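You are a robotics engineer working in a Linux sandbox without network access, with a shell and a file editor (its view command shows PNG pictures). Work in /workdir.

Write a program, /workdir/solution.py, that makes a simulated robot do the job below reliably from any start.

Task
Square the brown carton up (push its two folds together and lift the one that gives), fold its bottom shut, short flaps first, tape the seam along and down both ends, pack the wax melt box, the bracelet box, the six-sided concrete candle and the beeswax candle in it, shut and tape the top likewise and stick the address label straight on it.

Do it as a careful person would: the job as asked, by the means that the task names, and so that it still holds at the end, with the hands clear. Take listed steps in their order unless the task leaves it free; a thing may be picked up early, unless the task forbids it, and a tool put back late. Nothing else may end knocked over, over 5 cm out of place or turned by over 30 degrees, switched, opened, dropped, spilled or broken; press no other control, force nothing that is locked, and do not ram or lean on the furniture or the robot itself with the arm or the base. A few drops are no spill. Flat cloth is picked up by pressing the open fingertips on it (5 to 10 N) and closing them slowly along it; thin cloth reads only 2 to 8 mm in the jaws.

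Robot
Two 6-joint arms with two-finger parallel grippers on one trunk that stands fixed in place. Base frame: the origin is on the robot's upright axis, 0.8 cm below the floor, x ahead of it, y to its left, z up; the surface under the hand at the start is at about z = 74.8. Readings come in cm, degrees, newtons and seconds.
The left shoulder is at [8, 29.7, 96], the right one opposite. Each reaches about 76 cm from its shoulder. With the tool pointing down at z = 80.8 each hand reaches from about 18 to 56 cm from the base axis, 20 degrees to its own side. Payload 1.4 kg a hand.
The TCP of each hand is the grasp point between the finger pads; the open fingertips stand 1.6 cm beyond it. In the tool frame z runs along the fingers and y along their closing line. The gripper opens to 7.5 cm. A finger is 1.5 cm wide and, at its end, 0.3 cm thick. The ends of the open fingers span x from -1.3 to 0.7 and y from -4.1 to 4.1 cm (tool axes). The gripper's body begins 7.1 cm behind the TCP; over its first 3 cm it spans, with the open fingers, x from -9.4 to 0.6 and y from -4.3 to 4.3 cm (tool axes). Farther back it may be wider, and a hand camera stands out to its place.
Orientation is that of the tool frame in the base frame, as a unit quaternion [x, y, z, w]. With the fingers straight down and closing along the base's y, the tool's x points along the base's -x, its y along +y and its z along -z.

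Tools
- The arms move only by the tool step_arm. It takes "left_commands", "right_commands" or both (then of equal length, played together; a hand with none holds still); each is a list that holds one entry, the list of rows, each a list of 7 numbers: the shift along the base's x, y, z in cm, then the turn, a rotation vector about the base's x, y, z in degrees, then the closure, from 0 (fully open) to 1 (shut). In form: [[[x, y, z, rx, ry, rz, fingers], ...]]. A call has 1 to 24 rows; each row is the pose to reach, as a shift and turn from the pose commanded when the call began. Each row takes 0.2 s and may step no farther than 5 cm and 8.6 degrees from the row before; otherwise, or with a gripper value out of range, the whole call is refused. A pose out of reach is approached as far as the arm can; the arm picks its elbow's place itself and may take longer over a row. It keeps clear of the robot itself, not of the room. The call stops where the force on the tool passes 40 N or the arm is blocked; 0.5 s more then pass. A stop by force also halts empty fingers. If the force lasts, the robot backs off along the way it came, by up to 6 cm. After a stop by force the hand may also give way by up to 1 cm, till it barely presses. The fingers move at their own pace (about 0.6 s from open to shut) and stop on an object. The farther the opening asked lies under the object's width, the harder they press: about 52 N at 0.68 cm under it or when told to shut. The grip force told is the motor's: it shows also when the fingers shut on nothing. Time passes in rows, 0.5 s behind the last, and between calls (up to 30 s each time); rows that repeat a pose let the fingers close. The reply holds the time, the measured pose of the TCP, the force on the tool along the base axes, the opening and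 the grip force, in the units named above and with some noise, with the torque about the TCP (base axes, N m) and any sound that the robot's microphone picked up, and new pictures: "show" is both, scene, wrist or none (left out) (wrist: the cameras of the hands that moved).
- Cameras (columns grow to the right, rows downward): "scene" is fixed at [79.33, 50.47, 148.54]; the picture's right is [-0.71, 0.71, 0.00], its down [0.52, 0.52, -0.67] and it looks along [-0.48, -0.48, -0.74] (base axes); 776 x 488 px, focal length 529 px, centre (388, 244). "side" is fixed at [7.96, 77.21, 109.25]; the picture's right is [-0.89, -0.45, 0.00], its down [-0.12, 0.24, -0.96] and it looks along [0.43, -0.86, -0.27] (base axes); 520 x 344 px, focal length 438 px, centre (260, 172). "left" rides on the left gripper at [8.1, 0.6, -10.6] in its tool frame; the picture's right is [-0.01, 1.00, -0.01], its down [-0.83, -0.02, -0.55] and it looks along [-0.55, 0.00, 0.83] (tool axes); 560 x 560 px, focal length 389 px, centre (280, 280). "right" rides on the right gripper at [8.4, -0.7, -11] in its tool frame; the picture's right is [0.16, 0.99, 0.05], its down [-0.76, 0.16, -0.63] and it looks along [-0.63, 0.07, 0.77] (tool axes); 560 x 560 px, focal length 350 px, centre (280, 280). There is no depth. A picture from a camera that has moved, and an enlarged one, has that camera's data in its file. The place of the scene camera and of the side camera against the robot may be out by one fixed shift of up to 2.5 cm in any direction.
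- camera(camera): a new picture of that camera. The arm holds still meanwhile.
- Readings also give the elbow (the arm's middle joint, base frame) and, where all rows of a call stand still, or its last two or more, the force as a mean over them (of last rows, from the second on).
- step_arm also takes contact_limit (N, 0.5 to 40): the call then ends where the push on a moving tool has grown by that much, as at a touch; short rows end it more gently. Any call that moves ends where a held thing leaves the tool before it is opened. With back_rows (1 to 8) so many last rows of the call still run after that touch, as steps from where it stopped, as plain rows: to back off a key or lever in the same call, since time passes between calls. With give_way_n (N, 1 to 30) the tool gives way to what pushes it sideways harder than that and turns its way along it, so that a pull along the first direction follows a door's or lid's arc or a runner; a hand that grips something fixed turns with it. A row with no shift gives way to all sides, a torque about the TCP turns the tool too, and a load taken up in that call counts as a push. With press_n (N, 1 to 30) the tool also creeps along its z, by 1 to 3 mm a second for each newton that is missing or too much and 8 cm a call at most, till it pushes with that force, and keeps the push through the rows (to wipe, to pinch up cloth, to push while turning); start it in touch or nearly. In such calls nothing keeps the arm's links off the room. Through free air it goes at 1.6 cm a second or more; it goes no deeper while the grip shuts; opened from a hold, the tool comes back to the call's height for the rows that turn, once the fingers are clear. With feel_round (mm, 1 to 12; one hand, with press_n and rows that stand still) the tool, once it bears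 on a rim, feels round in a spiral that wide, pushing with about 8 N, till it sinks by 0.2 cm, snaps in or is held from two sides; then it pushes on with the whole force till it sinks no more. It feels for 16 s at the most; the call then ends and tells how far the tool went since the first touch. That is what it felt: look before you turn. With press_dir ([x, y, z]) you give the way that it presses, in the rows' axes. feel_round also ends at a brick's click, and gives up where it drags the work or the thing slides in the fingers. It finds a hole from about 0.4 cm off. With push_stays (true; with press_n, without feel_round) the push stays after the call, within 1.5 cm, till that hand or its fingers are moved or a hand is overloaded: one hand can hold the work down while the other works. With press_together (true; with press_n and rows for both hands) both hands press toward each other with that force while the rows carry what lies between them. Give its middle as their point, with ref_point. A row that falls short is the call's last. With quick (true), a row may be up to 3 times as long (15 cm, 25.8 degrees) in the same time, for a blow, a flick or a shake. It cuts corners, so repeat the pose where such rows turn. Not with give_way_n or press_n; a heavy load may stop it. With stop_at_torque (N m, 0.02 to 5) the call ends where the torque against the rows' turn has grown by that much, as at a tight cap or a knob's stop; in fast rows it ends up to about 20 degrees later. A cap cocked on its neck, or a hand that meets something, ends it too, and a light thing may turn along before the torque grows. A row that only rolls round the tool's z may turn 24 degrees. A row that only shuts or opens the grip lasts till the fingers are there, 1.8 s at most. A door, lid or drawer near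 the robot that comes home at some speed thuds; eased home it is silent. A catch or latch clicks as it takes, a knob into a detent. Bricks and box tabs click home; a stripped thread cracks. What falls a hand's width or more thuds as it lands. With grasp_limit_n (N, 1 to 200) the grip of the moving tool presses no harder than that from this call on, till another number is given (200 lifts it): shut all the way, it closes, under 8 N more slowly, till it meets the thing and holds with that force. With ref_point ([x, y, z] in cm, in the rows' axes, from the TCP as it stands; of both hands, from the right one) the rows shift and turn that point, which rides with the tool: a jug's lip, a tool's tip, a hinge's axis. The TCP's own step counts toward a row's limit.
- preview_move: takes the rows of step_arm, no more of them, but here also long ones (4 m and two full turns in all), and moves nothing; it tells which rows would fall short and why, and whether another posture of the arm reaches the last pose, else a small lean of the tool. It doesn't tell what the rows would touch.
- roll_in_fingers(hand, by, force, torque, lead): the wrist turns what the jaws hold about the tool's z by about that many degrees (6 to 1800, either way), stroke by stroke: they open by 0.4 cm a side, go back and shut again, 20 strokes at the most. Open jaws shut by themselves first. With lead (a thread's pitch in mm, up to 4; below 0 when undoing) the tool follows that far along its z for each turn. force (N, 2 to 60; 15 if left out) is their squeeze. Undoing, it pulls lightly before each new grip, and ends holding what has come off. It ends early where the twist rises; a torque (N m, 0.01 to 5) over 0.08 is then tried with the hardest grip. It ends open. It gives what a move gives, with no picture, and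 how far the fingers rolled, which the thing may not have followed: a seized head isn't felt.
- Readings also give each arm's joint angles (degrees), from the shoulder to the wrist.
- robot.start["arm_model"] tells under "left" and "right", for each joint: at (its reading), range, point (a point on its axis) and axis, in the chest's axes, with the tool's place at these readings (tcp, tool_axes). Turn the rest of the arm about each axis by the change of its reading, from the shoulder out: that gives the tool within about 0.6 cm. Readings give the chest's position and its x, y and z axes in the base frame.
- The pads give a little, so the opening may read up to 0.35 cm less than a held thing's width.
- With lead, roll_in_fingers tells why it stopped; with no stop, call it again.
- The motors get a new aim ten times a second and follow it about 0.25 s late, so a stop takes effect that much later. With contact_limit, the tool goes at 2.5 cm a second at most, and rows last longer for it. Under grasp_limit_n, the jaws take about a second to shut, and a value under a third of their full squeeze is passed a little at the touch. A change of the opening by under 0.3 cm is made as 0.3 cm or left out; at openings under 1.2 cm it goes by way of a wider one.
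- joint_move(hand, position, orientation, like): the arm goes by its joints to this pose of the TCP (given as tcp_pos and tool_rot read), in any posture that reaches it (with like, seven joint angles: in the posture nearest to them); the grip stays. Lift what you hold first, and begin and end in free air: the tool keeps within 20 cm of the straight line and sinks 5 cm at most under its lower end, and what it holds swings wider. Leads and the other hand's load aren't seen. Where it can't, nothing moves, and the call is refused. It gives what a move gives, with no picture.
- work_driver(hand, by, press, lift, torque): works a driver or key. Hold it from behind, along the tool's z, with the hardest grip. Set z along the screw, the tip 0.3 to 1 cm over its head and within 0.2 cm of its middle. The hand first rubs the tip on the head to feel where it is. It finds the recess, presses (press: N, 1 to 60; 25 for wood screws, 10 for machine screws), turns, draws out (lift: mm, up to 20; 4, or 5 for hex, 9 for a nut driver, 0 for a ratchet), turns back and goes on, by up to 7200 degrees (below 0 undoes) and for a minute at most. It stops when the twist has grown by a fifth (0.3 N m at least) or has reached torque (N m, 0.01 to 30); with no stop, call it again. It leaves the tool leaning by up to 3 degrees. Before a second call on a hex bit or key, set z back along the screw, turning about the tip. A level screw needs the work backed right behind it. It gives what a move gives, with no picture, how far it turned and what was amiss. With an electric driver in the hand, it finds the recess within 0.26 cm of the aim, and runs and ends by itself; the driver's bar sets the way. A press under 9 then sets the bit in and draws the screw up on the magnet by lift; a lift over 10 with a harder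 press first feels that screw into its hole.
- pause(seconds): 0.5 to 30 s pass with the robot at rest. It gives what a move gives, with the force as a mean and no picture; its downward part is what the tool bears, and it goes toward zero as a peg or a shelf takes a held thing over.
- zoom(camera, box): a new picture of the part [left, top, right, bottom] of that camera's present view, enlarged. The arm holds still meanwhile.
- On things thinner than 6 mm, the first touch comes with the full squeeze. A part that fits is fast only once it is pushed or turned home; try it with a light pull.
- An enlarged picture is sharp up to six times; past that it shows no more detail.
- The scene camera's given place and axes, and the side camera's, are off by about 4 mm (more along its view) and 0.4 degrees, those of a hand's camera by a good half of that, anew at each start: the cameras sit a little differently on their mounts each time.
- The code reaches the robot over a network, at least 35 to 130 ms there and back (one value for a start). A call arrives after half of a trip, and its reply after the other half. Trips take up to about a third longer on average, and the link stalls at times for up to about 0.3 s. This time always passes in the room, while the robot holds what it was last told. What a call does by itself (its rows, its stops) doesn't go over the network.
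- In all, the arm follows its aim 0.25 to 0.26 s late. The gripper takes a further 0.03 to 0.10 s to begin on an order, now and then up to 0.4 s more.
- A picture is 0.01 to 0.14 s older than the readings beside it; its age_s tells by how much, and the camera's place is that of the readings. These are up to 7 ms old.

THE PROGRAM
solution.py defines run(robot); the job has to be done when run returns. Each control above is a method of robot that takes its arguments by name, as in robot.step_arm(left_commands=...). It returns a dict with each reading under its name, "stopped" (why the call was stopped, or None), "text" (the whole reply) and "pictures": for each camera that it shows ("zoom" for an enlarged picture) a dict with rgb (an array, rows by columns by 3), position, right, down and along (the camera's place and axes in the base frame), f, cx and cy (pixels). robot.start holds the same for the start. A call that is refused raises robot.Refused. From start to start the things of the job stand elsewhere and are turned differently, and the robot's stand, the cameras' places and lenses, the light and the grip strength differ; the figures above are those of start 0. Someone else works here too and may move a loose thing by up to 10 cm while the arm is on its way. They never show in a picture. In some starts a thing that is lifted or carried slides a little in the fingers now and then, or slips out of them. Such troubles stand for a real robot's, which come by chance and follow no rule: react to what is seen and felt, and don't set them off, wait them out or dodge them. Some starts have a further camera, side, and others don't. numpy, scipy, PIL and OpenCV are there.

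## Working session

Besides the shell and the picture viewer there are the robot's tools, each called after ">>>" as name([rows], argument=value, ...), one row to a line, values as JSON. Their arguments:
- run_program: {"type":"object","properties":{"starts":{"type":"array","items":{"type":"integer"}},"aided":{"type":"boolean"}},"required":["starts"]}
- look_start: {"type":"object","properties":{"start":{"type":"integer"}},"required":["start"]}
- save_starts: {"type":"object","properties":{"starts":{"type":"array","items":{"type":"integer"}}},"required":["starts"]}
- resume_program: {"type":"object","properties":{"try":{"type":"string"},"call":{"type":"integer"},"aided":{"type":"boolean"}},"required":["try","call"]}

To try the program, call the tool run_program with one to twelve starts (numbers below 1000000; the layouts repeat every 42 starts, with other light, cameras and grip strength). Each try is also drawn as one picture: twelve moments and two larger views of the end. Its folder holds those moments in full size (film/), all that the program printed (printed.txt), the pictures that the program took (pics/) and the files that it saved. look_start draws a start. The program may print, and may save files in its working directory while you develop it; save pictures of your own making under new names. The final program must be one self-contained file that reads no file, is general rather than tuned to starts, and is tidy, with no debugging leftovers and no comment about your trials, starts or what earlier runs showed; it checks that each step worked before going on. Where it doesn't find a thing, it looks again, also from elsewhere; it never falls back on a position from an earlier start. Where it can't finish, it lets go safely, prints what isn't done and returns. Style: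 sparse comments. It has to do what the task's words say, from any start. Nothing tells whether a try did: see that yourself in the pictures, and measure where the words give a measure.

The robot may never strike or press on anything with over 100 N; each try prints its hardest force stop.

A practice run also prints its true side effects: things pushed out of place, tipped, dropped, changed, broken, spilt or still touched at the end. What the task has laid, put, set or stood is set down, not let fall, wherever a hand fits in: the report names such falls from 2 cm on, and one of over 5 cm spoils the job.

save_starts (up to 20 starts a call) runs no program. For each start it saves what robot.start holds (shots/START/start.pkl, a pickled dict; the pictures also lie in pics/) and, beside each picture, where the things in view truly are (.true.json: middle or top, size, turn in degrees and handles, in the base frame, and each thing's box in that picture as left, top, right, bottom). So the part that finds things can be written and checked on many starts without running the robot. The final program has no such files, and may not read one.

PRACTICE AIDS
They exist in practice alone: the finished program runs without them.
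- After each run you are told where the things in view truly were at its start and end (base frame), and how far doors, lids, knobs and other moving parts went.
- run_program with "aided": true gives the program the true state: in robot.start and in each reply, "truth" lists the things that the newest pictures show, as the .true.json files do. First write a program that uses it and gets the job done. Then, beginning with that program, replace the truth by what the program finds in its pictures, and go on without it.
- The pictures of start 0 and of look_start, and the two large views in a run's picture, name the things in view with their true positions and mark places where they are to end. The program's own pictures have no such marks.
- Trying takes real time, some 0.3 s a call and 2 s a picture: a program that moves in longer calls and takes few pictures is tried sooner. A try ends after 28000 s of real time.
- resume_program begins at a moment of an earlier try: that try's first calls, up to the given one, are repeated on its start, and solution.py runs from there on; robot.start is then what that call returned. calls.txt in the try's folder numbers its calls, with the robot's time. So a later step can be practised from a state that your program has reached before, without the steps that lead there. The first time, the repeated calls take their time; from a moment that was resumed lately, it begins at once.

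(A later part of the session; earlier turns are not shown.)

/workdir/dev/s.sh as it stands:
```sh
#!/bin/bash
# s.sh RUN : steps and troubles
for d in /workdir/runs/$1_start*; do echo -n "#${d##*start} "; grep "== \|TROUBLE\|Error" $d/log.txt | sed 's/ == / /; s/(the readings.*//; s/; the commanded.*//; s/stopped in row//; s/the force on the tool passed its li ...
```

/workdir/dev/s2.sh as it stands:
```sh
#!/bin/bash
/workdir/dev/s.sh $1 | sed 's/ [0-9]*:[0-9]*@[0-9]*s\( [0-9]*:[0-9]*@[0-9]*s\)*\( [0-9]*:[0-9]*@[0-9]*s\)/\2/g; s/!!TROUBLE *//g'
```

>>> run_program(starts=[192,193,194,195,196,197,198,199,200,201,202,203], aided=true)

```text
start 192: the program ran to its end; ended at 1401 s after 685 calls; force stops 0; side effects: none; picture: runs/104_start192/film.png
truly, at the start (base frame, cm): brown carton middle [48.4, 2.7, 74.3], turned -87.0 degrees; wax melt box middle [50.1, 20.7, 75.3], turned 47.0 degrees; brown carton inside top [43.7, 2.5, 81.9], turned -87.0 degrees; bracelet box middle [64.1, 27.2, 75.5], turned 81.0 degrees; six-sided concrete candle middle [43.8, 30.6, 76.4], turned 15.0 degrees; beeswax candle middle [39.3, 18.1, 78.1], turned 165.0 degrees; address label middle [55.6, -49.4, 81.6], turned -98.0 degrees; brown carton back bottom flap middle [39.9, -12.7, 75.2], turned to 0.0 degrees (shut 90.0, open 0.0); brown carton right bottom flap middle [40.4, -15.7, 74.5], turned to -0.0 degrees (shut 90.0, open 0.0); brown carton front bottom flap middle [39.3, 2.3, 74.3], turned to 0.0 degrees (shut 90.0, open 0.0); brown carton left bottom flap middle [39.5, 5.3, 74.9], turned to 0.0 degrees (shut 90.0, open 0.0); brown carton back wall middle [49.0, -12.3, 75.2], turned to 178.0 degrees (shut 90.0, open 0.0); brown carton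 right wall middle [49.2, -15.3, 74.5], turned to 2.0 degrees (shut 90.0, open 0.0); brown carton left wall middle [48.2, 5.7, 74.9], turned to 2.0 degrees (shut 90.0, open 0.0); brown carton back top flap middle [58.2, -11.9, 75.2], turned to 0.0 degrees (shut 90.0, open 0.0); brown carton right top flap middle [57.9, -14.9, 74.5], turned to -0.0 degrees (shut 90.0, open 0.0)
truly, at the end (base frame, cm): brown carton middle [44.4, 5.2, 79.6], turned 36.0 degrees; wax melt box middle [54.4, 2.0, 76.1], turned -145.0 degrees; brown carton inside top [48.9, -1.0, 74.9], turned 36.0 degrees; bracelet box middle [55.2, 1.0, 78.8], turned -145.0 degrees; six-sided concrete candle middle [44.4, -6.3, 77.1], turned 7.0 degrees; beeswax candle middle [47.3, -0.2, 78.7], turned -169.0 degrees; address label middle [49.2, -4.1, 85.1], turned -54.0 degrees; red tape gun middle [50.4, -30.5, 77.0], turned -17.0 degrees; label feeder middle [58.1, -49.8, 77.8], turned -98.0 degrees
truly, parts that move: brown carton back bottom flap turns from 90 (shut) to 0 (open) degrees: 0 at the start, -13.1 to 90.8 on the way, 90 at the end; brown carton right bottom flap turns from 90 (shut) to 0 (open) degrees: -0 at the start, -0 to 152.9 on the way, 89.7 at the end; brown carton front bottom flap turns from 90 (shut) to 0 (open) degrees: 0 at the start, -8.2 to 90.8 on the way, 90 at the end; brown carton left bottom flap turns from 90 (shut) to 0 (open) degrees: 0 at the start, 0 to 152 on the way, 89.7 at the end; brown carton back wall turns from 90 (shut) to 0 (open) degrees: 178 at the start, 45 to 178 on the way, 90.4 at the end; brown carton right wall turns from 90 (shut) to 0 (open) degrees: 2 at the start, 2 to 135 on the way, 89.6 at the end; brown carton left wall turns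 from 90 (shut) to 0 (open) degrees: 2 at the start, 2 to 135 on the way, 89.6 at the end; brown carton back top flap turns from 90 (shut) to 0 (open) degrees: 0 at the start, -8.4 to 90.3 on the way, 90.3 at the end
cpu 131 s, 347 MB

start 193: the program ran to its end; ended at 1323 s after 641 calls; force stops 0; side effects: none; picture: runs/104_start193/film.png
truly, at the start (base frame, cm): brown carton middle [36.1, 9.4, 74.2], turned -78.0 degrees; wax melt box middle [50.8, 27.9, 75.3], turned 154.0 degrees; brown carton inside top [31.5, 8.4, 81.8], turned -78.0 degrees; bracelet box middle [39.0, 43.9, 75.5], turned 84.0 degrees; six-sided concrete candle middle [35.4, 31.9, 76.0], turned 28.0 degrees; beeswax candle middle [19.1, 29.6, 77.6], turned 157.0 degrees; address label middle [53.8, -37.1, 81.5], turned -83.0 degrees; brown carton front bottom flap middle [27.2, 7.5, 74.2], turned to 0.0 degrees (shut 90.0, open 0.0); brown carton left bottom flap middle [26.9, 10.5, 74.8], turned to 0.0 degrees (shut 90.0, open 0.0); brown carton back bottom flap middle [30.4, -7.2, 75.1], turned to 0.0 degrees (shut 90.0, open 0.0); brown carton right bottom flap middle [31.4, -10.0, 74.4], turned to -0.0 degrees (shut 90.0, open 0.0); brown carton left wall middle [35.5, 12.3, 74.8], turned to 2.0 degrees (shut 90.0, open 0.0); brown carton back wall middle [39.3, -5.2, 75.1], turned to 178.0 degrees (shut 90.0, open 0.0); brown carton right wall middle [39.9, -8.2, 74.4], turned to 2.0 degrees (shut 90.0, open 0.0); brown carton left top flap middle [44.0, 14.2, 74.8], turned to 0.0 degrees (shut 90.0, open 0.0); brown carton front top flap middle [45.0, 11.3, 74.2], turned to 0.0 degrees (shut 90.0, open 0.0)
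truly, at the end (base frame, cm): brown carton middle [41.7, 6.5, 79.5], turned 37.0 degrees; wax melt box middle [52.1, 3.3, 76.0], turned 36.0 degrees; brown carton inside top [46.3, 0.3, 74.8], turned 37.0 degrees; bracelet box middle [51.7, 3.9, 78.8], turned -143.0 degrees; six-sided concrete candle middle [41.2, -5.0, 76.8], turned 5.0 degrees; address label middle [46.5, -3.0, 85.0], turned -52.0 degrees; red tape gun middle [44.5, -24.0, 76.9], turned 11.0 degrees; label feeder middle [56.4, -36.8, 77.7], turned -83.0 degrees; brown carton left wall middle [38.0, -6.0, 79.5], turned to 88.0 degrees (shut 90.0, open 0.0); brown carton left top flap middle [41.0, -3.6, 84.4], turned to 89.9 degrees (shut 90.0, open 0.0)
truly, parts that move: brown carton front bottom flap turns from 90 (shut) to 0 (open) degrees: 0 at the start, -1.5 to 90.4 on the way, 90 at the end; brown carton left bottom flap turns from 90 (shut) to 0 (open) degrees: 0 at the start, 0 to 148.2 on the way, 89.7 at the end; brown carton back bottom flap turns from 90 (shut) to 0 (open) degrees: 0 at the start, -12.3 to 90.4 on the way, 90 at the end; brown carton right bottom flap turns from 90 (shut) to 0 (open) degrees: -0 at the start, -0 to 151.3 on the way, 89.7 at the end; brown carton left wall turns from 90 (shut) to 0 (open) degrees: 2 at the start, 2 to 131.4 on the way, 88 at the end; brown carton back wall turns from 90 (shut) to 0 (open) degrees: 178 at the start, 48.6 to 178 on the way, 92 at the end; brown carton right wall turns from 90 (shut) to 0 (open) degrees: 2 at the start, 2 to 131.4 on the way, 88 at the end; brown carton left top flap turns from 90 (shut) to 0 (open) degrees: 0 at the start, -108.1 to 98.2 on the way, 89.9 at the end
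cpu 130 s, 347 MB

start 194: the program ran to its end; ended at 1469 s after 756 calls; force stops 0; side effects: none; picture: runs/104_start194/film.png
truly, at the start (base frame, cm): brown carton middle [51.8, 7.4, 74.9], turned -106.0 degrees; wax melt box middle [72.4, 8.8, 76.0], turned -123.0 degrees; brown carton inside top [47.3, 8.7, 82.5], turned -106.0 degrees; bracelet box middle [58.8, 34.1, 76.2], turned -170.0 degrees; six-sided concrete candle middle [48.4, 37.4, 77.0], turned 168.0 degrees; beeswax candle middle [47.4, 46.5, 78.8], turned 3.0 degrees; address label middle [53.5, -44.6, 82.2], turned -105.0 degrees; brown carton back bottom flap middle [38.9, -4.4, 75.8], turned to 0.0 degrees (shut 90.0, open 0.0); brown carton back wall middle [47.7, -7.0, 75.8], turned to 178.0 degrees (shut 90.0, open 0.0); brown carton front bottom flap middle [43.0, 10.0, 74.9], turned to 0.0 degrees (shut 90.0, open 0.0); brown carton left bottom flap middle [44.3, 12.8, 75.5], turned to 0.0 degrees (shut 90.0, open 0.0); brown carton back top flap middle [56.4, -9.5, 75.8], turned to 0.0 degrees (shut 90.0, open 0.0); brown carton left wall middle [52.7, 10.3, 75.5], turned to 2.0 degrees (shut 90.0, open 0.0); brown carton front top flap middle [60.6, 4.9, 74.9], turned to 0.0 degrees (shut 90.0, open 0.0)
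truly, at the end (base frame, cm): brown carton middle [43.4, 5.0, 80.2], turned 35.0 degrees; wax melt box middle [52.6, 2.2, 76.7], turned 36.0 degrees; brown carton inside top [47.8, -1.3, 75.5], turned 35.0 degrees; bracelet box middle [52.1, 2.5, 79.4], turned 34.0 degrees; six-sided concrete candle middle [43.1, -6.5, 77.7], turned -175.0 degrees; beeswax candle middle [46.7, -0.8, 79.3], turned -56.0 degrees; address label middle [58.1, -45.5, 82.2], turned -124.0 degrees; red tape gun middle [39.3, -38.0, 77.6], turned -90.0 degrees; label feeder middle [56.0, -45.2, 78.4], turned -105.0 degrees; brown carton left wall middle [39.0, -7.4, 80.2], turned to 90.0 degrees (shut 90.0, open 0.0); brown carton left top flap middle [42.2, -5.2, 85.1], turned to 90.0 degrees (shut 90.0, open 0.0)
truly, parts that move: brown carton back bottom flap turns from 90 (shut) to 0 (open) degrees: 0 at the start, -12.7 to 90.9 on the way, 90 at the end; brown carton back wall turns from 90 (shut) to 0 (open) degrees: 178 at the start, 46.8 to 178 on the way, 90 at the end; brown carton front bottom flap turns from 90 (shut) to 0 (open) degrees: 0 at the start, -8 to 90.9 on the way, 90 at the end; brown carton left bottom flap turns from 90 (shut) to 0 (open) degrees: 0 at the start, 0 to 149.7 on the way, 89.7 at the end; brown carton back top flap turns from 90 (shut) to 0 (open) degrees: 0 at the start, -2 to 90.3 on the way, 90.3 at the end; brown carton left wall turns from 90 (shut) to 0 (open) degrees: 2 at the start, 2 to 133.2 on the way, 90 at the end; brown carton front top flap turns from 90 (shut) to 0 (open) degrees: 0 at the start, -1.4 to 90.3 on the way, 90.3 at the end; brown carton left top flap turns from 90 (shut) to 0 (open) degrees: 0 at the start, -115.5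 to 102.6 on the way, 90 at the end
FAILED 15 label Failed('the label is not in the fingers')
cpu 159 s, 347 MB

start 195: the program ran to its end; ended at 1470 s after 712 calls; force stops 1, the hardest at 40 N; side effects: none; picture: runs/104_start195/film.png
truly, at the start (base frame, cm): brown carton middle [38.3, 5.1, 74.2], turned -98.0 degrees; wax melt box middle [57.2, -0.5, 75.3], turned 13.0 degrees; brown carton inside top [33.6, 5.7, 81.8], turned -98.0 degrees; bracelet box middle [50.2, 20.3, 75.5], turned -119.0 degrees; six-sided concrete candle middle [38.6, 39.3, 76.3], turned 176.0 degrees; beeswax candle middle [37.9, 28.3, 78.1], turned -151.0 degrees; address label middle [44.6, -47.2, 81.5], turned -96.0 degrees; brown carton back bottom flap middle [27.2, -8.5, 75.1], turned to 0.0 degrees (shut 90.0, open 0.0); brown carton back wall middle [36.3, -9.8, 75.1], turned to 178.0 degrees (shut 90.0, open 0.0); brown carton left bottom flap middle [30.1, 9.2, 74.8], turned to 0.0 degrees (shut 90.0, open 0.0); brown carton left wall middle [38.7, 8.0, 74.8], turned to 2.0 degrees (shut 90.0, open 0.0); brown carton front bottom flap middle [29.3, 6.3, 74.2], turned to 0.0 degrees (shut 90.0, open 0.0); brown carton back top flap middle [45.3, -11.0, 75.1], turned to 0.0 degrees (shut 90.0, open 0.0); brown carton right top flap middle [44.5, -14.0, 74.4], turned to -0.0 degrees (shut 90.0, open 0.0); brown carton left top flap middle [47.4, 6.9, 74.8], turned to 0.0 degrees (shut 90.0, open 0.0); brown carton front top flap middle [47.4, 3.8, 74.2], turned to 0.0 degrees (shut 90.0, open 0.0)
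truly, at the end (base frame, cm): brown carton middle [46.7, 6.6, 79.5], turned 35.0 degrees; wax melt box middle [56.5, 2.8, 76.0], turned -146.0 degrees; brown carton inside top [51.1, 0.3, 74.8], turned 35.0 degrees; bracelet box middle [56.6, 2.9, 79.0], turned 34.0 degrees; six-sided concrete candle middle [46.2, -4.9, 77.0], turned -175.0 degrees; beeswax candle middle [49.7, 1.0, 78.6], turned -124.0 degrees; address label middle [52.0, -2.6, 85.0], turned -54.0 degrees; red tape gun middle [38.7, -32.2, 76.9], turned 9.0 degrees; label feeder middle [47.2, -47.5, 77.7], turned -96.0 degrees
truly, parts that move: brown carton back bottom flap turns from 90 (shut) to 0 (open) degrees: 0 at the start, -13.4 to 90.7 on the way, 90 at the end; brown carton back wall turns from 90 (shut) to 0 (open) degrees: 178 at the start, 45 to 178 on the way, 91.2 at the end; brown carton left bottom flap turns from 90 (shut) to 0 (open) degrees: 0 at the start, -2 to 153.1 on the way, 89.7 at the end; brown carton left wall turns from 90 (shut) to 0 (open) degrees: 2 at the start, 2 to 135 on the way, 88.8 at the end; brown carton front bottom flap turns from 90 (shut) to 0 (open) degrees: 0 at the start, -8.4 to 90.6 on the way, 90 at the end; brown carton back top flap turns from 90 (shut) to 0 (open) degrees: 0 at the start, -6.2 to 90.3 on the way, 90.3 at the end; brown carton right top flap turns from 90 (shut) to 0 (open) degrees: -0 at the start, -111.1 to 98.3 on the way, 90 at the end; brown carton left top flap turns from 90 (shut) to 0 (open) degrees: 0 at the start, -109.1 to 97.3 on the way, 90 at the end
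cpu 124 s, 347 MB

start 196: the program ran to its end; ended at 1355 s after 648 calls; force stops 0; side effects: none; picture: runs/104_start196/film.png
truly, at the start (base frame, cm): brown carton middle [42.0, 3.9, 73.4], turned -100.0 degrees; wax melt box middle [55.5, 19.2, 74.6], turned 23.0 degrees; brown carton inside top [37.3, 4.7, 81.1], turned -100.0 degrees; bracelet box middle [60.4, 35.7, 74.8], turned 122.0 degrees; six-sided concrete candle middle [44.0, 31.8, 75.3], turned 170.0 degrees; beeswax candle middle [36.9, 41.0, 76.9], turned -49.0 degrees; address label middle [52.4, -47.3, 80.8], turned -91.0 degrees; brown carton back bottom flap middle [30.3, -9.2, 74.3], turned to 0.0 degrees (shut 90.0, open 0.0); brown carton front bottom flap middle [33.0, 5.5, 73.4], turned to 0.0 degrees (shut 90.0, open 0.0); brown carton back wall middle [39.3, -10.9, 74.3], turned to 178.0 degrees (shut 90.0, open 0.0); brown carton left bottom flap middle [33.9, 8.4, 74.1], turned to 0.0 degrees (shut 90.0, open 0.0); brown carton left wall middle [42.5, 6.8, 74.1], turned to 2.0 degrees (shut 90.0, open 0.0); brown carton back top flap middle [48.3, -12.5, 74.3], turned to 0.0 degrees (shut 90.0, open 0.0); brown carton left top flap middle [51.1, 5.3, 74.1], turned to 0.0 degrees (shut 90.0, open 0.0); brown carton front top flap middle [51.0, 2.2, 73.4], turned to 0.0 degrees (shut 90.0, open 0.0); red tape gun middle [45.4, -33.4, 76.2], turned 6.0 degrees
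truly, at the end (base frame, cm): brown carton middle [44.8, 4.6, 78.7], turned 35.0 degrees; wax melt box middle [54.6, 1.0, 75.3], turned -146.0 degrees; brown carton inside top [49.2, -1.7, 74.0], turned 35.0 degrees; bracelet box middle [54.4, 1.0, 78.1], turned -148.0 degrees; six-sided concrete candle middle [44.2, -7.1, 76.0], turned 127.0 degrees; beeswax candle middle [47.4, -1.0, 77.4], turned -22.0 degrees; address label middle [49.6, -5.2, 84.2], turned -54.0 degrees; red tape gun middle [45.8, -33.7, 76.2], turned 16.0 degrees; label feeder middle [55.0, -47.3, 77.0], turned -91.0 degrees; brown carton left wall middle [40.4, -7.8, 78.7], turned to 89.8 degrees (shut 90.0, open 0.0); brown carton left top flap middle [43.6, -5.7, 83.7], turned to 90.0 degrees (shut 90.0, open 0.0)
truly, parts that move: brown carton back bottom flap turns from 90 (shut) to 0 (open) degrees: 0 at the start, -11.6 to 90.8 on the way, 90 at the end; brown carton front bottom flap turns from 90 (shut) to 0 (open) degrees: 0 at the start, 0 to 90.8 on the way, 90 at the end; brown carton back wall turns from 90 (shut) to 0 (open) degrees: 178 at the start, 45 to 178 on the way, 90.2 at the end; brown carton left bottom flap turns from 90 (shut) to 0 (open) degrees: 0 at the start, 0 to 154.7 on the way, 89.7 at the end; brown carton left wall turns from 90 (shut) to 0 (open) degrees: 2 at the start, 2 to 135 on the way, 89.8 at the end; brown carton back top flap turns from 90 (shut) to 0 (open) degrees: 0 at the start, -7 to 90.3 on the way, 90.3 at the end; brown carton left top flap turns from 90 (shut) to 0 (open) degrees: 0 at the start, -108.9 to 100.7 on the way, 90 at the end; brown carton front top flap turns from 90 (shut) to 0 (open) degrees: 0 at the start, -0.2 to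 90.3 on the way, 90.2 at the end
cpu 123 s, 348 MB

start 197: the program ran to its end; ended at 1290 s after 630 calls; force stops 0; side effects: none; picture: runs/104_start197/film.png
truly, at the start (base frame, cm): brown carton middle [35.5, 12.7, 73.2], turned -82.0 degrees; wax melt box middle [57.2, 16.8, 74.3], turned -52.0 degrees; brown carton inside top [30.8, 12.0, 80.9], turned -82.0 degrees; bracelet box middle [57.6, 32.4, 74.5], turned -115.0 degrees; six-sided concrete candle middle [30.3, 33.2, 75.3], turned 44.0 degrees; beeswax candle middle [54.6, 48.7, 76.9], turned -80.0 degrees; address label middle [65.0, -33.4, 80.6], turned -117.0 degrees; brown carton back bottom flap middle [28.6, -3.4, 74.1], turned to 0.0 degrees (shut 90.0, open 0.0); brown carton right bottom flap middle [29.5, -6.4, 73.5], turned to -0.0 degrees (shut 90.0, open 0.0); brown carton back wall middle [37.7, -2.1, 74.1], turned to 178.0 degrees (shut 90.0, open 0.0); brown carton front bottom flap middle [26.5, 11.4, 73.2], turned to 0.0 degrees (shut 90.0, open 0.0); brown carton right wall middle [38.1, -5.1, 73.5], turned to 2.0 degrees (shut 90.0, open 0.0); brown carton left bottom flap middle [26.4, 14.4, 73.9], turned to 0.0 degrees (shut 90.0, open 0.0); brown carton left wall middle [35.1, 15.7, 73.9], turned to 2.0 degrees (shut 90.0, open 0.0); brown carton back top flap middle [46.7, -0.8, 74.1], turned to 0.0 degrees (shut 90.0, open 0.0); brown carton right top flap middle [46.8, -3.8, 73.5], turned to -0.0 degrees (shut 90.0, open 0.0)
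truly, at the end (base frame, cm): brown carton middle [42.7, 6.5, 78.5], turned 37.0 degrees; wax melt box middle [52.3, 4.3, 75.0], turned 38.0 degrees; brown carton inside top [47.3, 0.3, 73.8], turned 37.0 degrees; bracelet box middle [52.3, 4.9, 77.6], turned -143.0 degrees; six-sided concrete candle middle [42.6, -5.1, 76.0], turned 62.0 degrees; beeswax candle middle [46.2, 0.7, 77.3], turned 46.0 degrees; address label middle [47.4, -2.8, 84.0], turned -52.0 degrees
truly, parts that move: brown carton back bottom flap turns from 90 (shut) to 0 (open) degrees: 0 at the start, -12.3 to 90.4 on the way, 90 at the end; brown carton right bottom flap turns from 90 (shut) to 0 (open) degrees: -0 at the start, -0 to 154.3 on the way, 89.7 at the end; brown carton back wall turns from 90 (shut) to 0 (open) degrees: 178 at the start, 49.8 to 178 on the way, 92.6 at the end; brown carton front bottom flap turns from 90 (shut) to 0 (open) degrees: 0 at the start, -1.9 to 90.4 on the way, 90 at the end; brown carton right wall turns from 90 (shut) to 0 (open) degrees: 2 at the start, 2 to 130.2 on the way, 87.4 at the end; brown carton left bottom flap turns from 90 (shut) to 0 (open) degrees: 0 at the start, 0 to 150.9 on the way, 89.7 at the end; brown carton left wall turns from 90 (shut) to 0 (open) degrees: 2 at the start, 2 to 130.2 on the way, 87.4 at the end; brown carton back top flap turns from 90 (shut) to 0 (open) degrees: 0 at the start, -1 to 90.3 on the way, 90.2 at the end
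cpu 135 s, 347 MB

start 198: the program ran to its end; ended at 1300 s after 631 calls; force stops 0; side effects: none; picture: runs/104_start198/film.png
truly, at the start (base frame, cm): brown carton middle [34.2, 6.5, 74.8], turned -74.0 degrees; wax melt box middle [33.6, 42.3, 75.9], turned 24.0 degrees; brown carton inside top [29.7, 5.2, 82.5], turned -74.0 degrees; bracelet box middle [42.3, 27.0, 76.1], turned -84.0 degrees; six-sided concrete candle middle [20.8, 41.1, 76.6], turned -131.0 degrees; beeswax candle middle [27.6, 19.0, 78.2], turned -36.0 degrees; address label middle [60.0, -30.5, 82.2], turned -82.0 degrees; brown carton back bottom flap middle [29.6, -10.4, 75.7], turned to 0.0 degrees (shut 90.0, open 0.0); brown carton front bottom flap middle [25.5, 4.0, 74.8], turned to 0.0 degrees (shut 90.0, open 0.0); brown carton left bottom flap middle [25.0, 7.0, 75.5], turned to 0.0 degrees (shut 90.0, open 0.0); brown carton right bottom flap middle [30.8, -13.2, 75.1], turned to -0.0 degrees (shut 90.0, open 0.0); brown carton back wall middle [38.4, -7.9, 75.7], turned to 178.0 degrees (shut 90.0, open 0.0); brown carton left wall middle [33.4, 9.4, 75.5], turned to 2.0 degrees (shut 90.0, open 0.0); brown carton right wall middle [39.2, -10.8, 75.1], turned to 2.0 degrees (shut 90.0, open 0.0); brown carton back top flap middle [47.2, -5.4, 75.7], turned to 0.0 degrees (shut 90.0, open 0.0); brown carton front top flap middle [43.0, 9.0, 74.8], turned to 0.0 degrees (shut 90.0, open 0.0)
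truly, at the end (base frame, cm): brown carton middle [42.0, 6.8, 80.1], turned 39.0 degrees; wax melt box middle [51.5, 4.6, 76.6], turned -141.0 degrees; brown carton inside top [46.8, 0.8, 75.4], turned 39.0 degrees; bracelet box middle [51.8, 5.0, 79.3], turned -140.0 degrees; beeswax candle middle [44.5, 1.4, 78.7], turned -12.0 degrees; address label middle [47.1, -2.9, 85.6], turned -51.0 degrees; red tape gun middle [39.9, -31.9, 77.5], turned -19.0 degrees; brown carton left wall middle [38.4, -6.0, 80.1], turned to 90.8 degrees (shut 90.0, open 0.0); brown carton left top flap middle [41.4, -3.6, 85.1], turned to 89.9 degrees (shut 90.0, open 0.0); label feeder middle [62.6, -30.2, 78.4], turned -82.0 degrees
truly, parts that move: brown carton back bottom flap turns from 90 (shut) to 0 (open) degrees: 0 at the start, -12.5 to 90.6 on the way, 90 at the end; brown carton front bottom flap turns from 90 (shut) to 0 (open) degrees: 0 at the start, 0 to 90.5 on the way, 90 at the end; brown carton left bottom flap turns from 90 (shut) to 0 (open) degrees: 0 at the start, 0 to 149.8 on the way, 89.7 at the end; brown carton right bottom flap turns from 90 (shut) to 0 (open) degrees: -0 at the start, -0 to 154.3 on the way, 89.7 at the end; brown carton back wall turns from 90 (shut) to 0 (open) degrees: 178 at the start, 45 to 178 on the way, 89.2 at the end; brown carton left wall turns from 90 (shut) to 0 (open) degrees: 2 at the start, 2 to 135 on the way, 90.8 at the end; brown carton right wall turns from 90 (shut) to 0 (open) degrees: 2 at the start, 2 to 135 on the way, 90.8 at the end; brown carton back top flap turns from 90 (shut) to 0 (open) degrees: 0 at the start, -1.4 to 90.3 on the way, 90.2 at the end
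cpu 113 s, 347 MB

start 199: the program ran to its end; ended at 1290 s after 624 calls; force stops 0; side effects: none; picture: runs/104_start199/film.png
truly, at the start (base frame, cm): brown carton middle [46.6, 3.6, 75.1], turned -92.0 degrees; wax melt box middle [54.0, 29.8, 76.3], turned 82.0 degrees; brown carton inside top [41.9, 3.8, 82.8], turned -92.0 degrees; bracelet box middle [34.5, 25.4, 76.5], turned -162.0 degrees; six-sided concrete candle middle [62.5, 29.4, 77.3], turned 60.0 degrees; beeswax candle middle [44.1, 25.6, 79.0], turned 72.0 degrees; address label middle [61.0, -45.4, 82.4], turned -76.0 degrees; brown carton back bottom flap middle [36.9, -11.0, 76.0], turned to 0.0 degrees (shut 90.0, open 0.0); brown carton front bottom flap middle [37.5, 4.0, 75.1], turned to 0.0 degrees (shut 90.0, open 0.0); brown carton right bottom flap middle [37.1, -14.0, 75.4], turned to -0.0 degrees (shut 90.0, open 0.0); brown carton left bottom flap middle [38.0, 7.0, 75.8], turned to 0.0 degrees (shut 90.0, open 0.0); brown carton back wall middle [46.0, -11.4, 76.0], turned to 178.0 degrees (shut 90.0, open 0.0); brown carton right wall middle [45.9, -14.4, 75.4], turned to 2.0 degrees (shut 90.0, open 0.0); brown carton left wall middle [46.7, 6.6, 75.8], turned to 2.0 degrees (shut 90.0, open 0.0); brown carton back top flap middle [55.1, -11.7, 76.0], turned to 0.0 degrees (shut 90.0, open 0.0); brown carton right top flap middle [54.6, -14.7, 75.4], turned to -0.0 degrees (shut 90.0, open 0.0)
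truly, at the end (base frame, cm): brown carton middle [42.7, 6.1, 80.4], turned 36.0 degrees; wax melt box middle [52.5, 3.0, 77.0], turned 36.0 degrees; brown carton inside top [47.2, -0.1, 75.7], turned 36.0 degrees; bracelet box middle [52.9, 3.4, 79.8], turned 38.0 degrees; six-sided concrete candle middle [42.8, -5.1, 78.0], turned 5.0 degrees; beeswax candle middle [45.7, 0.9, 79.6], turned 101.0 degrees; address label middle [47.9, -3.6, 85.9], turned -54.0 degrees
truly, parts that move: brown carton back bottom flap turns from 90 (shut) to 0 (open) degrees: 0 at the start, -12.7 to 90.5 on the way, 90 at the end; brown carton front bottom flap turns from 90 (shut) to 0 (open) degrees: 0 at the start, -1.5 to 90.4 on the way, 90 at the end; brown carton right bottom flap turns from 90 (shut) to 0 (open) degrees: -0 at the start, -0 to 154.6 on the way, 89.7 at the end; brown carton left bottom flap turns from 90 (shut) to 0 (open) degrees: 0 at the start, 0 to 150.8 on the way, 89.7 at the end; brown carton back wall turns from 90 (shut) to 0 (open) degrees: 178 at the start, 49.8 to 178 on the way, 92.4 at the end; brown carton right wall turns from 90 (shut) to 0 (open) degrees: 2 at the start, 2 to 130.2 on the way, 87.6 at the end; brown carton left wall turns from 90 (shut) to 0 (open) degrees: 2 at the start, 2 to 130.2 on the way, 87.6 at the end; brown carton back top flap turns from 90 (shut) to 0 (open) degrees: 0 at the start, -2 to 90.3 on the way, 90.3 at the end
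cpu 117 s, 347 MB

start 200: the program ran to its end; ended at 1345 s after 674 calls; force stops 0; side effects: none; picture: runs/104_start200/film.png
truly, at the start (base frame, cm): brown carton middle [43.3, 8.4, 73.9], turned -53.0 degrees; wax melt box middle [62.7, 30.1, 75.0], turned -43.0 degrees; brown carton inside top [39.6, 5.5, 81.6], turned -53.0 degrees; bracelet box middle [49.4, 44.6, 75.1], turned 109.0 degrees; six-sided concrete candle middle [38.5, 36.8, 75.8], turned -81.0 degrees; beeswax candle middle [38.8, 28.2, 77.4], turned 150.0 degrees; address label middle [50.3, -44.9, 81.2], turned -92.0 degrees; brown carton left bottom flap middle [34.6, 5.5, 74.6], turned to 0.0 degrees (shut 90.0, open 0.0); brown carton front bottom flap middle [36.1, 2.9, 73.9], turned to 0.0 degrees (shut 90.0, open 0.0); brown carton left wall middle [41.5, 10.8, 74.6], turned to 2.0 degrees (shut 90.0, open 0.0); brown carton left top flap middle [48.5, 16.1, 74.6], turned to 0.0 degrees (shut 90.0, open 0.0); brown carton back bottom flap middle [45.2, -9.1, 74.8], turned to 0.0 degrees (shut 90.0, open 0.0); brown carton front top flap middle [50.6, 13.9, 73.9], turned to 0.0 degrees (shut 90.0, open 0.0); brown carton right bottom flap middle [47.3, -11.2, 74.2], turned to -0.0 degrees (shut 90.0, open 0.0); brown carton back wall middle [52.4, -3.5, 74.8], turned to 178.0 degrees (shut 90.0, open 0.0); brown carton back top flap middle [59.7, 2.0, 74.8], turned to 0.0 degrees (shut 90.0, open 0.0)
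truly, at the end (base frame, cm): brown carton middle [41.7, 6.0, 79.2], turned 37.0 degrees; wax melt box middle [51.5, 3.5, 75.7], turned 39.0 degrees; brown carton inside top [46.3, -0.2, 74.5], turned 37.0 degrees; bracelet box middle [51.7, 4.0, 78.3], turned -144.0 degrees; six-sided concrete candle middle [41.5, -5.7, 76.5], turned -116.0 degrees; beeswax candle middle [44.6, 0.5, 77.9], turned -176.0 degrees; address label middle [47.0, -3.3, 84.7], turned -53.0 degrees; label feeder middle [52.9, -45.0, 77.5], turned -92.0 degrees; red tape gun middle [52.8, -26.9, 76.6], turned -14.0 degrees; brown carton left wall middle [37.9, -6.5, 79.2], turned to 88.4 degrees (shut 90.0, open 0.0); brown carton left top flap middle [40.9, -4.1, 84.1], turned to 90.0 degrees (shut 90.0, open 0.0)
truly, parts that move: brown carton left bottom flap turns from 90 (shut) to 0 (open) degrees: 0 at the start, 0 to 151.8 on the way, 89.7 at the end; brown carton front bottom flap turns from 90 (shut) to 0 (open) degrees: 0 at the start, -0.8 to 90.5 on the way, 90 at the end; brown carton left wall turns from 90 (shut) to 0 (open) degrees: 2 at the start, 2 to 132.5 on the way, 88.4 at the end; brown carton left top flap turns from 90 (shut) to 0 (open) degrees: 0 at the start, -111.1 to 100.9 on the way, 90 at the end; brown carton back bottom flap turns from 90 (shut) to 0 (open) degrees: 0 at the start, -13.2 to 90.7 on the way, 90 at the end; brown carton front top flap turns from 90 (shut) to 0 (open) degrees: 0 at the start, -2.8 to 90.3 on the way, 90.2 at the end; brown carton right bottom flap turns from 90 (shut) to 0 (open) degrees: -0 at the start, -0.1 to 154.1 on the way, 89.7 at the end; brown carton back wall turns from 90 (shut) to 0 (open) degrees: 178 at the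 start, 47.5 to 178 on the way, 91.6 at the end
cpu 120 s, 347 MB

start 201: the program ran to its end; ended at 1267 s after 624 calls; force stops 0; side effects: none; picture: runs/104_start201/film.png
truly, at the start (base frame, cm): brown carton middle [44.0, 22.0, 74.8], turned -93.0 degrees; wax melt box middle [40.0, 58.0, 76.0], turned 43.0 degrees; brown carton inside top [39.3, 22.3, 82.5], turned -93.0 degrees; bracelet box middle [59.1, 35.8, 76.2], turned -43.0 degrees; six-sided concrete candle middle [30.8, 38.8, 76.7], turned -44.0 degrees; beeswax candle middle [30.5, 45.3, 78.3], turned 165.0 degrees; address label middle [60.2, -29.3, 82.2], turned -84.0 degrees; brown carton back bottom flap middle [34.0, 7.6, 75.7], turned to 0.0 degrees (shut 90.0, open 0.0); brown carton left bottom flap middle [35.4, 25.5, 75.5], turned to 0.0 degrees (shut 90.0, open 0.0); brown carton front bottom flap middle [34.9, 22.5, 74.8], turned to 0.0 degrees (shut 90.0, open 0.0); brown carton back wall middle [43.1, 7.1, 75.7], turned to 178.0 degrees (shut 90.0, open 0.0); brown carton left wall middle [44.1, 25.0, 75.5], turned to 2.0 degrees (shut 90.0, open 0.0); brown carton back top flap middle [52.2, 6.6, 75.7], turned to 0.0 degrees (shut 90.0, open 0.0); brown carton left top flap middle [52.9, 24.6, 75.5], turned to 0.0 degrees (shut 90.0, open 0.0); brown carton front top flap middle [53.1, 21.5, 74.8], turned to 0.0 degrees (shut 90.0, open 0.0); red tape gun middle [51.2, -15.2, 77.5], turned 23.0 degrees
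truly, at the end (base frame, cm): brown carton middle [42.7, 5.8, 80.1], turned 36.0 degrees; wax melt box middle [52.6, 2.4, 76.7], turned -146.0 degrees; brown carton inside top [47.2, -0.4, 75.4], turned 36.0 degrees; bracelet box middle [52.8, 2.4, 79.6], turned 36.0 degrees; six-sided concrete candle middle [42.2, -5.7, 77.4], turned 64.0 degrees; beeswax candle middle [45.7, 0.4, 78.8], turned -170.0 degrees; address label middle [47.7, -3.4, 85.6], turned -54.0 degrees; brown carton left wall middle [38.6, -6.6, 80.1], turned to 89.3 degrees (shut 90.0, open 0.0); brown carton left top flap middle [41.7, -4.3, 85.1], turned to 90.0 degrees (shut 90.0, open 0.0)
truly, parts that move: brown carton back bottom flap turns from 90 (shut) to 0 (open) degrees: 0 at the start, -13.3 to 90.8 on the way, 90 at the end; brown carton left bottom flap turns from 90 (shut) to 0 (open) degrees: 0 at the start, 0 to 151.9 on the way, 89.7 at the end; brown carton front bottom flap turns from 90 (shut) to 0 (open) degrees: 0 at the start, 0 to 90.7 on the way, 90 at the end; brown carton back wall turns from 90 (shut) to 0 (open) degrees: 178 at the start, 46.9 to 178 on the way, 90.7 at the end; brown carton left wall turns from 90 (shut) to 0 (open) degrees: 2 at the start, 2 to 133.1 on the way, 89.3 at the end; brown carton back top flap turns from 90 (shut) to 0 (open) degrees: 0 at the start, -1.8 to 90.3 on the way, 90.3 at the end; brown carton left top flap turns from 90 (shut) to 0 (open) degrees: 0 at the start, -112.2 to 99.6 on the way, 90 at the end; brown carton front top flap turns from 90 (shut) to 0 (open) degrees: 0 at the start, -2 to 90.3 on the way, 90.2 at the end
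cpu 112 s, 348 MB

start 202: the program ran to its end; ended at 1348 s after 668 calls; force stops 1, the hardest at 40 N; side effects: none; picture: runs/104_start202/film.png
truly, at the start (base frame, cm): brown carton middle [45.9, 13.4, 74.8], turned -76.0 degrees; wax melt box middle [64.6, 18.7, 75.9], turned 142.0 degrees; brown carton inside top [41.3, 12.3, 82.5], turned -76.0 degrees; bracelet box middle [64.5, 39.0, 76.1], turned -60.0 degrees; six-sided concrete candle middle [45.1, 47.8, 76.7], turned 164.0 degrees; beeswax candle middle [37.6, 33.3, 78.2], turned -168.0 degrees; address label middle [65.8, -39.2, 82.2], turned -84.0 degrees; brown carton left bottom flap middle [36.7, 14.2, 75.5], turned to 0.0 degrees (shut 90.0, open 0.0); brown carton back bottom flap middle [40.7, -3.3, 75.7], turned to 0.0 degrees (shut 90.0, open 0.0); brown carton right bottom flap middle [41.8, -6.2, 75.1], turned to -0.0 degrees (shut 90.0, open 0.0); brown carton front bottom flap middle [37.1, 11.2, 74.8], turned to 0.0 degrees (shut 90.0, open 0.0); brown carton left wall middle [45.2, 16.4, 75.5], turned to 2.0 degrees (shut 90.0, open 0.0); brown carton back wall middle [49.6, -1.1, 75.7], turned to 178.0 degrees (shut 90.0, open 0.0); brown carton left top flap middle [53.7, 18.5, 75.5], turned to 0.0 degrees (shut 90.0, open 0.0); brown carton front top flap middle [54.8, 15.6, 74.8], turned to 0.0 degrees (shut 90.0, open 0.0); brown carton back top flap middle [58.4, 1.1, 75.7], turned to 0.0 degrees (shut 90.0, open 0.0)
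truly, at the end (base frame, cm): brown carton middle [42.5, 5.9, 80.1], turned 35.0 degrees; wax melt box middle [51.5, 3.2, 76.7], turned -144.0 degrees; brown carton inside top [46.9, -0.4, 75.4], turned 35.0 degrees; bracelet box middle [51.3, 3.7, 79.4], turned 35.0 degrees; six-sided concrete candle middle [41.6, -6.0, 77.4], turned -175.0 degrees; beeswax candle middle [45.2, 0.2, 78.6], turned -158.0 degrees; address label middle [47.5, -3.8, 85.6], turned -53.0 degrees; brown carton left wall middle [38.2, -6.5, 80.1], turned to 89.8 degrees (shut 90.0, open 0.0); brown carton left top flap middle [41.3, -4.3, 85.1], turned to 90.0 degrees (shut 90.0, open 0.0); red tape gun middle [56.9, -25.8, 77.6], turned 25.0 degrees
truly, parts that move: brown carton left bottom flap turns from 90 (shut) to 0 (open) degrees: 0 at the start, 0 to 151.7 on the way, 89.7 at the end; brown carton back bottom flap turns from 90 (shut) to 0 (open) degrees: 0 at the start, -12.5 to 90.9 on the way, 90 at the end; brown carton right bottom flap turns from 90 (shut) to 0 (open) degrees: -0 at the start, -0.1 to 153.3 on the way, 89.9 at the end; brown carton front bottom flap turns from 90 (shut) to 0 (open) degrees: 0 at the start, -2.1 to 90.8 on the way, 90 at the end; brown carton left wall turns from 90 (shut) to 0 (open) degrees: 2 at the start, 2 to 131.5 on the way, 89.8 at the end; brown carton back wall turns from 90 (shut) to 0 (open) degrees: 178 at the start, 48.5 to 178 on the way, 90.2 at the end; brown carton left top flap turns from 90 (shut) to 0 (open) degrees: 0 at the start, -112.8 to 100.7 on the way, 90 at the end; brown carton front top flap turns from 90 (shut) to 0 (open) degrees: 0 at the start, -3.6 to 90.3 on the way, 90.2 at the end
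cpu 153 s, 347 MB

start 203: the program ran to its end; ended at 1346 s after 683 calls; force stops 0; side effects: none; picture: runs/104_start203/film.png
truly, at the start (base frame, cm): brown carton middle [46.9, 1.5, 74.0], turned -68.0 degrees; wax melt box middle [58.4, 20.8, 75.2], turned -60.0 degrees; brown carton inside top [42.5, -0.3, 81.6], turned -68.0 degrees; bracelet box middle [41.3, 22.2, 75.4], turned 72.0 degrees; six-sided concrete candle middle [48.4, 33.7, 75.8], turned -124.0 degrees; beeswax candle middle [67.4, 13.7, 77.4], turned -26.0 degrees; address label middle [70.5, -39.6, 81.3], turned -92.0 degrees; brown carton left bottom flap middle [37.6, 1.0, 74.6], turned to 0.0 degrees (shut 90.0, open 0.0); brown carton front bottom flap middle [38.4, -2.0, 74.0], turned to 0.0 degrees (shut 90.0, open 0.0); brown carton back bottom flap middle [44.1, -15.8, 74.9], turned to 0.0 degrees (shut 90.0, open 0.0); brown carton right bottom flap middle [45.7, -18.5, 74.2], turned to -0.0 degrees (shut 90.0, open 0.0); brown carton left wall middle [45.7, 4.3, 74.6], turned to 2.0 degrees (shut 90.0, open 0.0); brown carton back wall middle [52.6, -12.3, 74.9], turned to 178.0 degrees (shut 90.0, open 0.0); brown carton right wall middle [53.7, -15.1, 74.2], turned to 2.0 degrees (shut 90.0, open 0.0); brown carton left top flap middle [53.8, 7.6, 74.6], turned to 0.0 degrees (shut 90.0, open 0.0); brown carton front top flap middle [55.3, 5.0, 74.0], turned to 0.0 degrees (shut 90.0, open 0.0)
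truly, at the end (base frame, cm): brown carton middle [42.3, 5.2, 79.3], turned 34.0 degrees; wax melt box middle [52.0, 1.5, 75.9], turned 35.0 degrees; brown carton inside top [46.6, -1.1, 74.6], turned 34.0 degrees; bracelet box middle [52.1, 1.6, 78.9], turned -147.0 degrees; six-sided concrete candle middle [41.5, -6.4, 76.6], turned 1.0 degrees; beeswax candle middle [45.0, -0.3, 78.0], turned 5.0 degrees; address label middle [47.7, -4.3, 84.8], turned -57.0 degrees
truly, parts that move: brown carton left bottom flap turns from 90 (shut) to 0 (open) degrees: 0 at the start, 0 to 146.9 on the way, 89.7 at the end; brown carton front bottom flap turns from 90 (shut) to 0 (open) degrees: 0 at the start, -1.5 to 90.5 on the way, 90 at the end; brown carton back bottom flap turns from 90 (shut) to 0 (open) degrees: 0 at the start, -13.1 to 90.8 on the way, 90 at the end; brown carton right bottom flap turns from 90 (shut) to 0 (open) degrees: -0 at the start, -0 to 158.8 on the way, 89.7 at the end; brown carton left wall turns from 90 (shut) to 0 (open) degrees: 2 at the start, 2 to 130.7 on the way, 87.4 at the end; brown carton back wall turns from 90 (shut) to 0 (open) degrees: 178 at the start, 49.3 to 178 on the way, 92.6 at the end; brown carton right wall turns from 90 (shut) to 0 (open) degrees: 2 at the start, 2 to 130.7 on the way, 87.4 at the end; brown carton left top flap turns from 90 (shut) to 0 (open) degrees: 0 at the start, -115.4 to 101.8 on the way, 90 at the end
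cpu 112 s, 347 MB
```

```bash
cd /workdir && dev/s2.sh 104 2>&1 | head -120
```

```text
#192 17:668@1378s 
#193 17:623@1293s 
#194 15:615@1254s [623 1268s the label is not in the fingers] [637 1289s the label is not in the fingers] [694 1373s the label was not found] [725 1416s the label is not in the fingers] [739 1438s the label is not in the fingers] [753 1460s the label is not in the fingers] 
#195 3:150@330s [158 348s the carton is not in the fingers] 17:675@1417s [684 1431s 6 (right hand): the held thing left the tool] [692 1439s 5 (right hand):  40 N ] 
#196 10:310@688s [372 800s 6 (left hand): the held thing left the tool] 17:623@1317s 
#197 17:613@1261s 
#198 17:613@1276s 
#199 17:607@1262s 
#200 1:43@94s [57 114s 6 (left hand): the held thing left the tool] 17:657@1319s 
#201 17:599@1227s 
#202 2:88@166s [136 259s 23 (right hand):  40 N ] 15:588@1188s [598 1207s the label is not in the fingers] 17:651@1321s 
#203 5:204@397s [243 490s the long flaps are not shut] 17:665@1321s 
```

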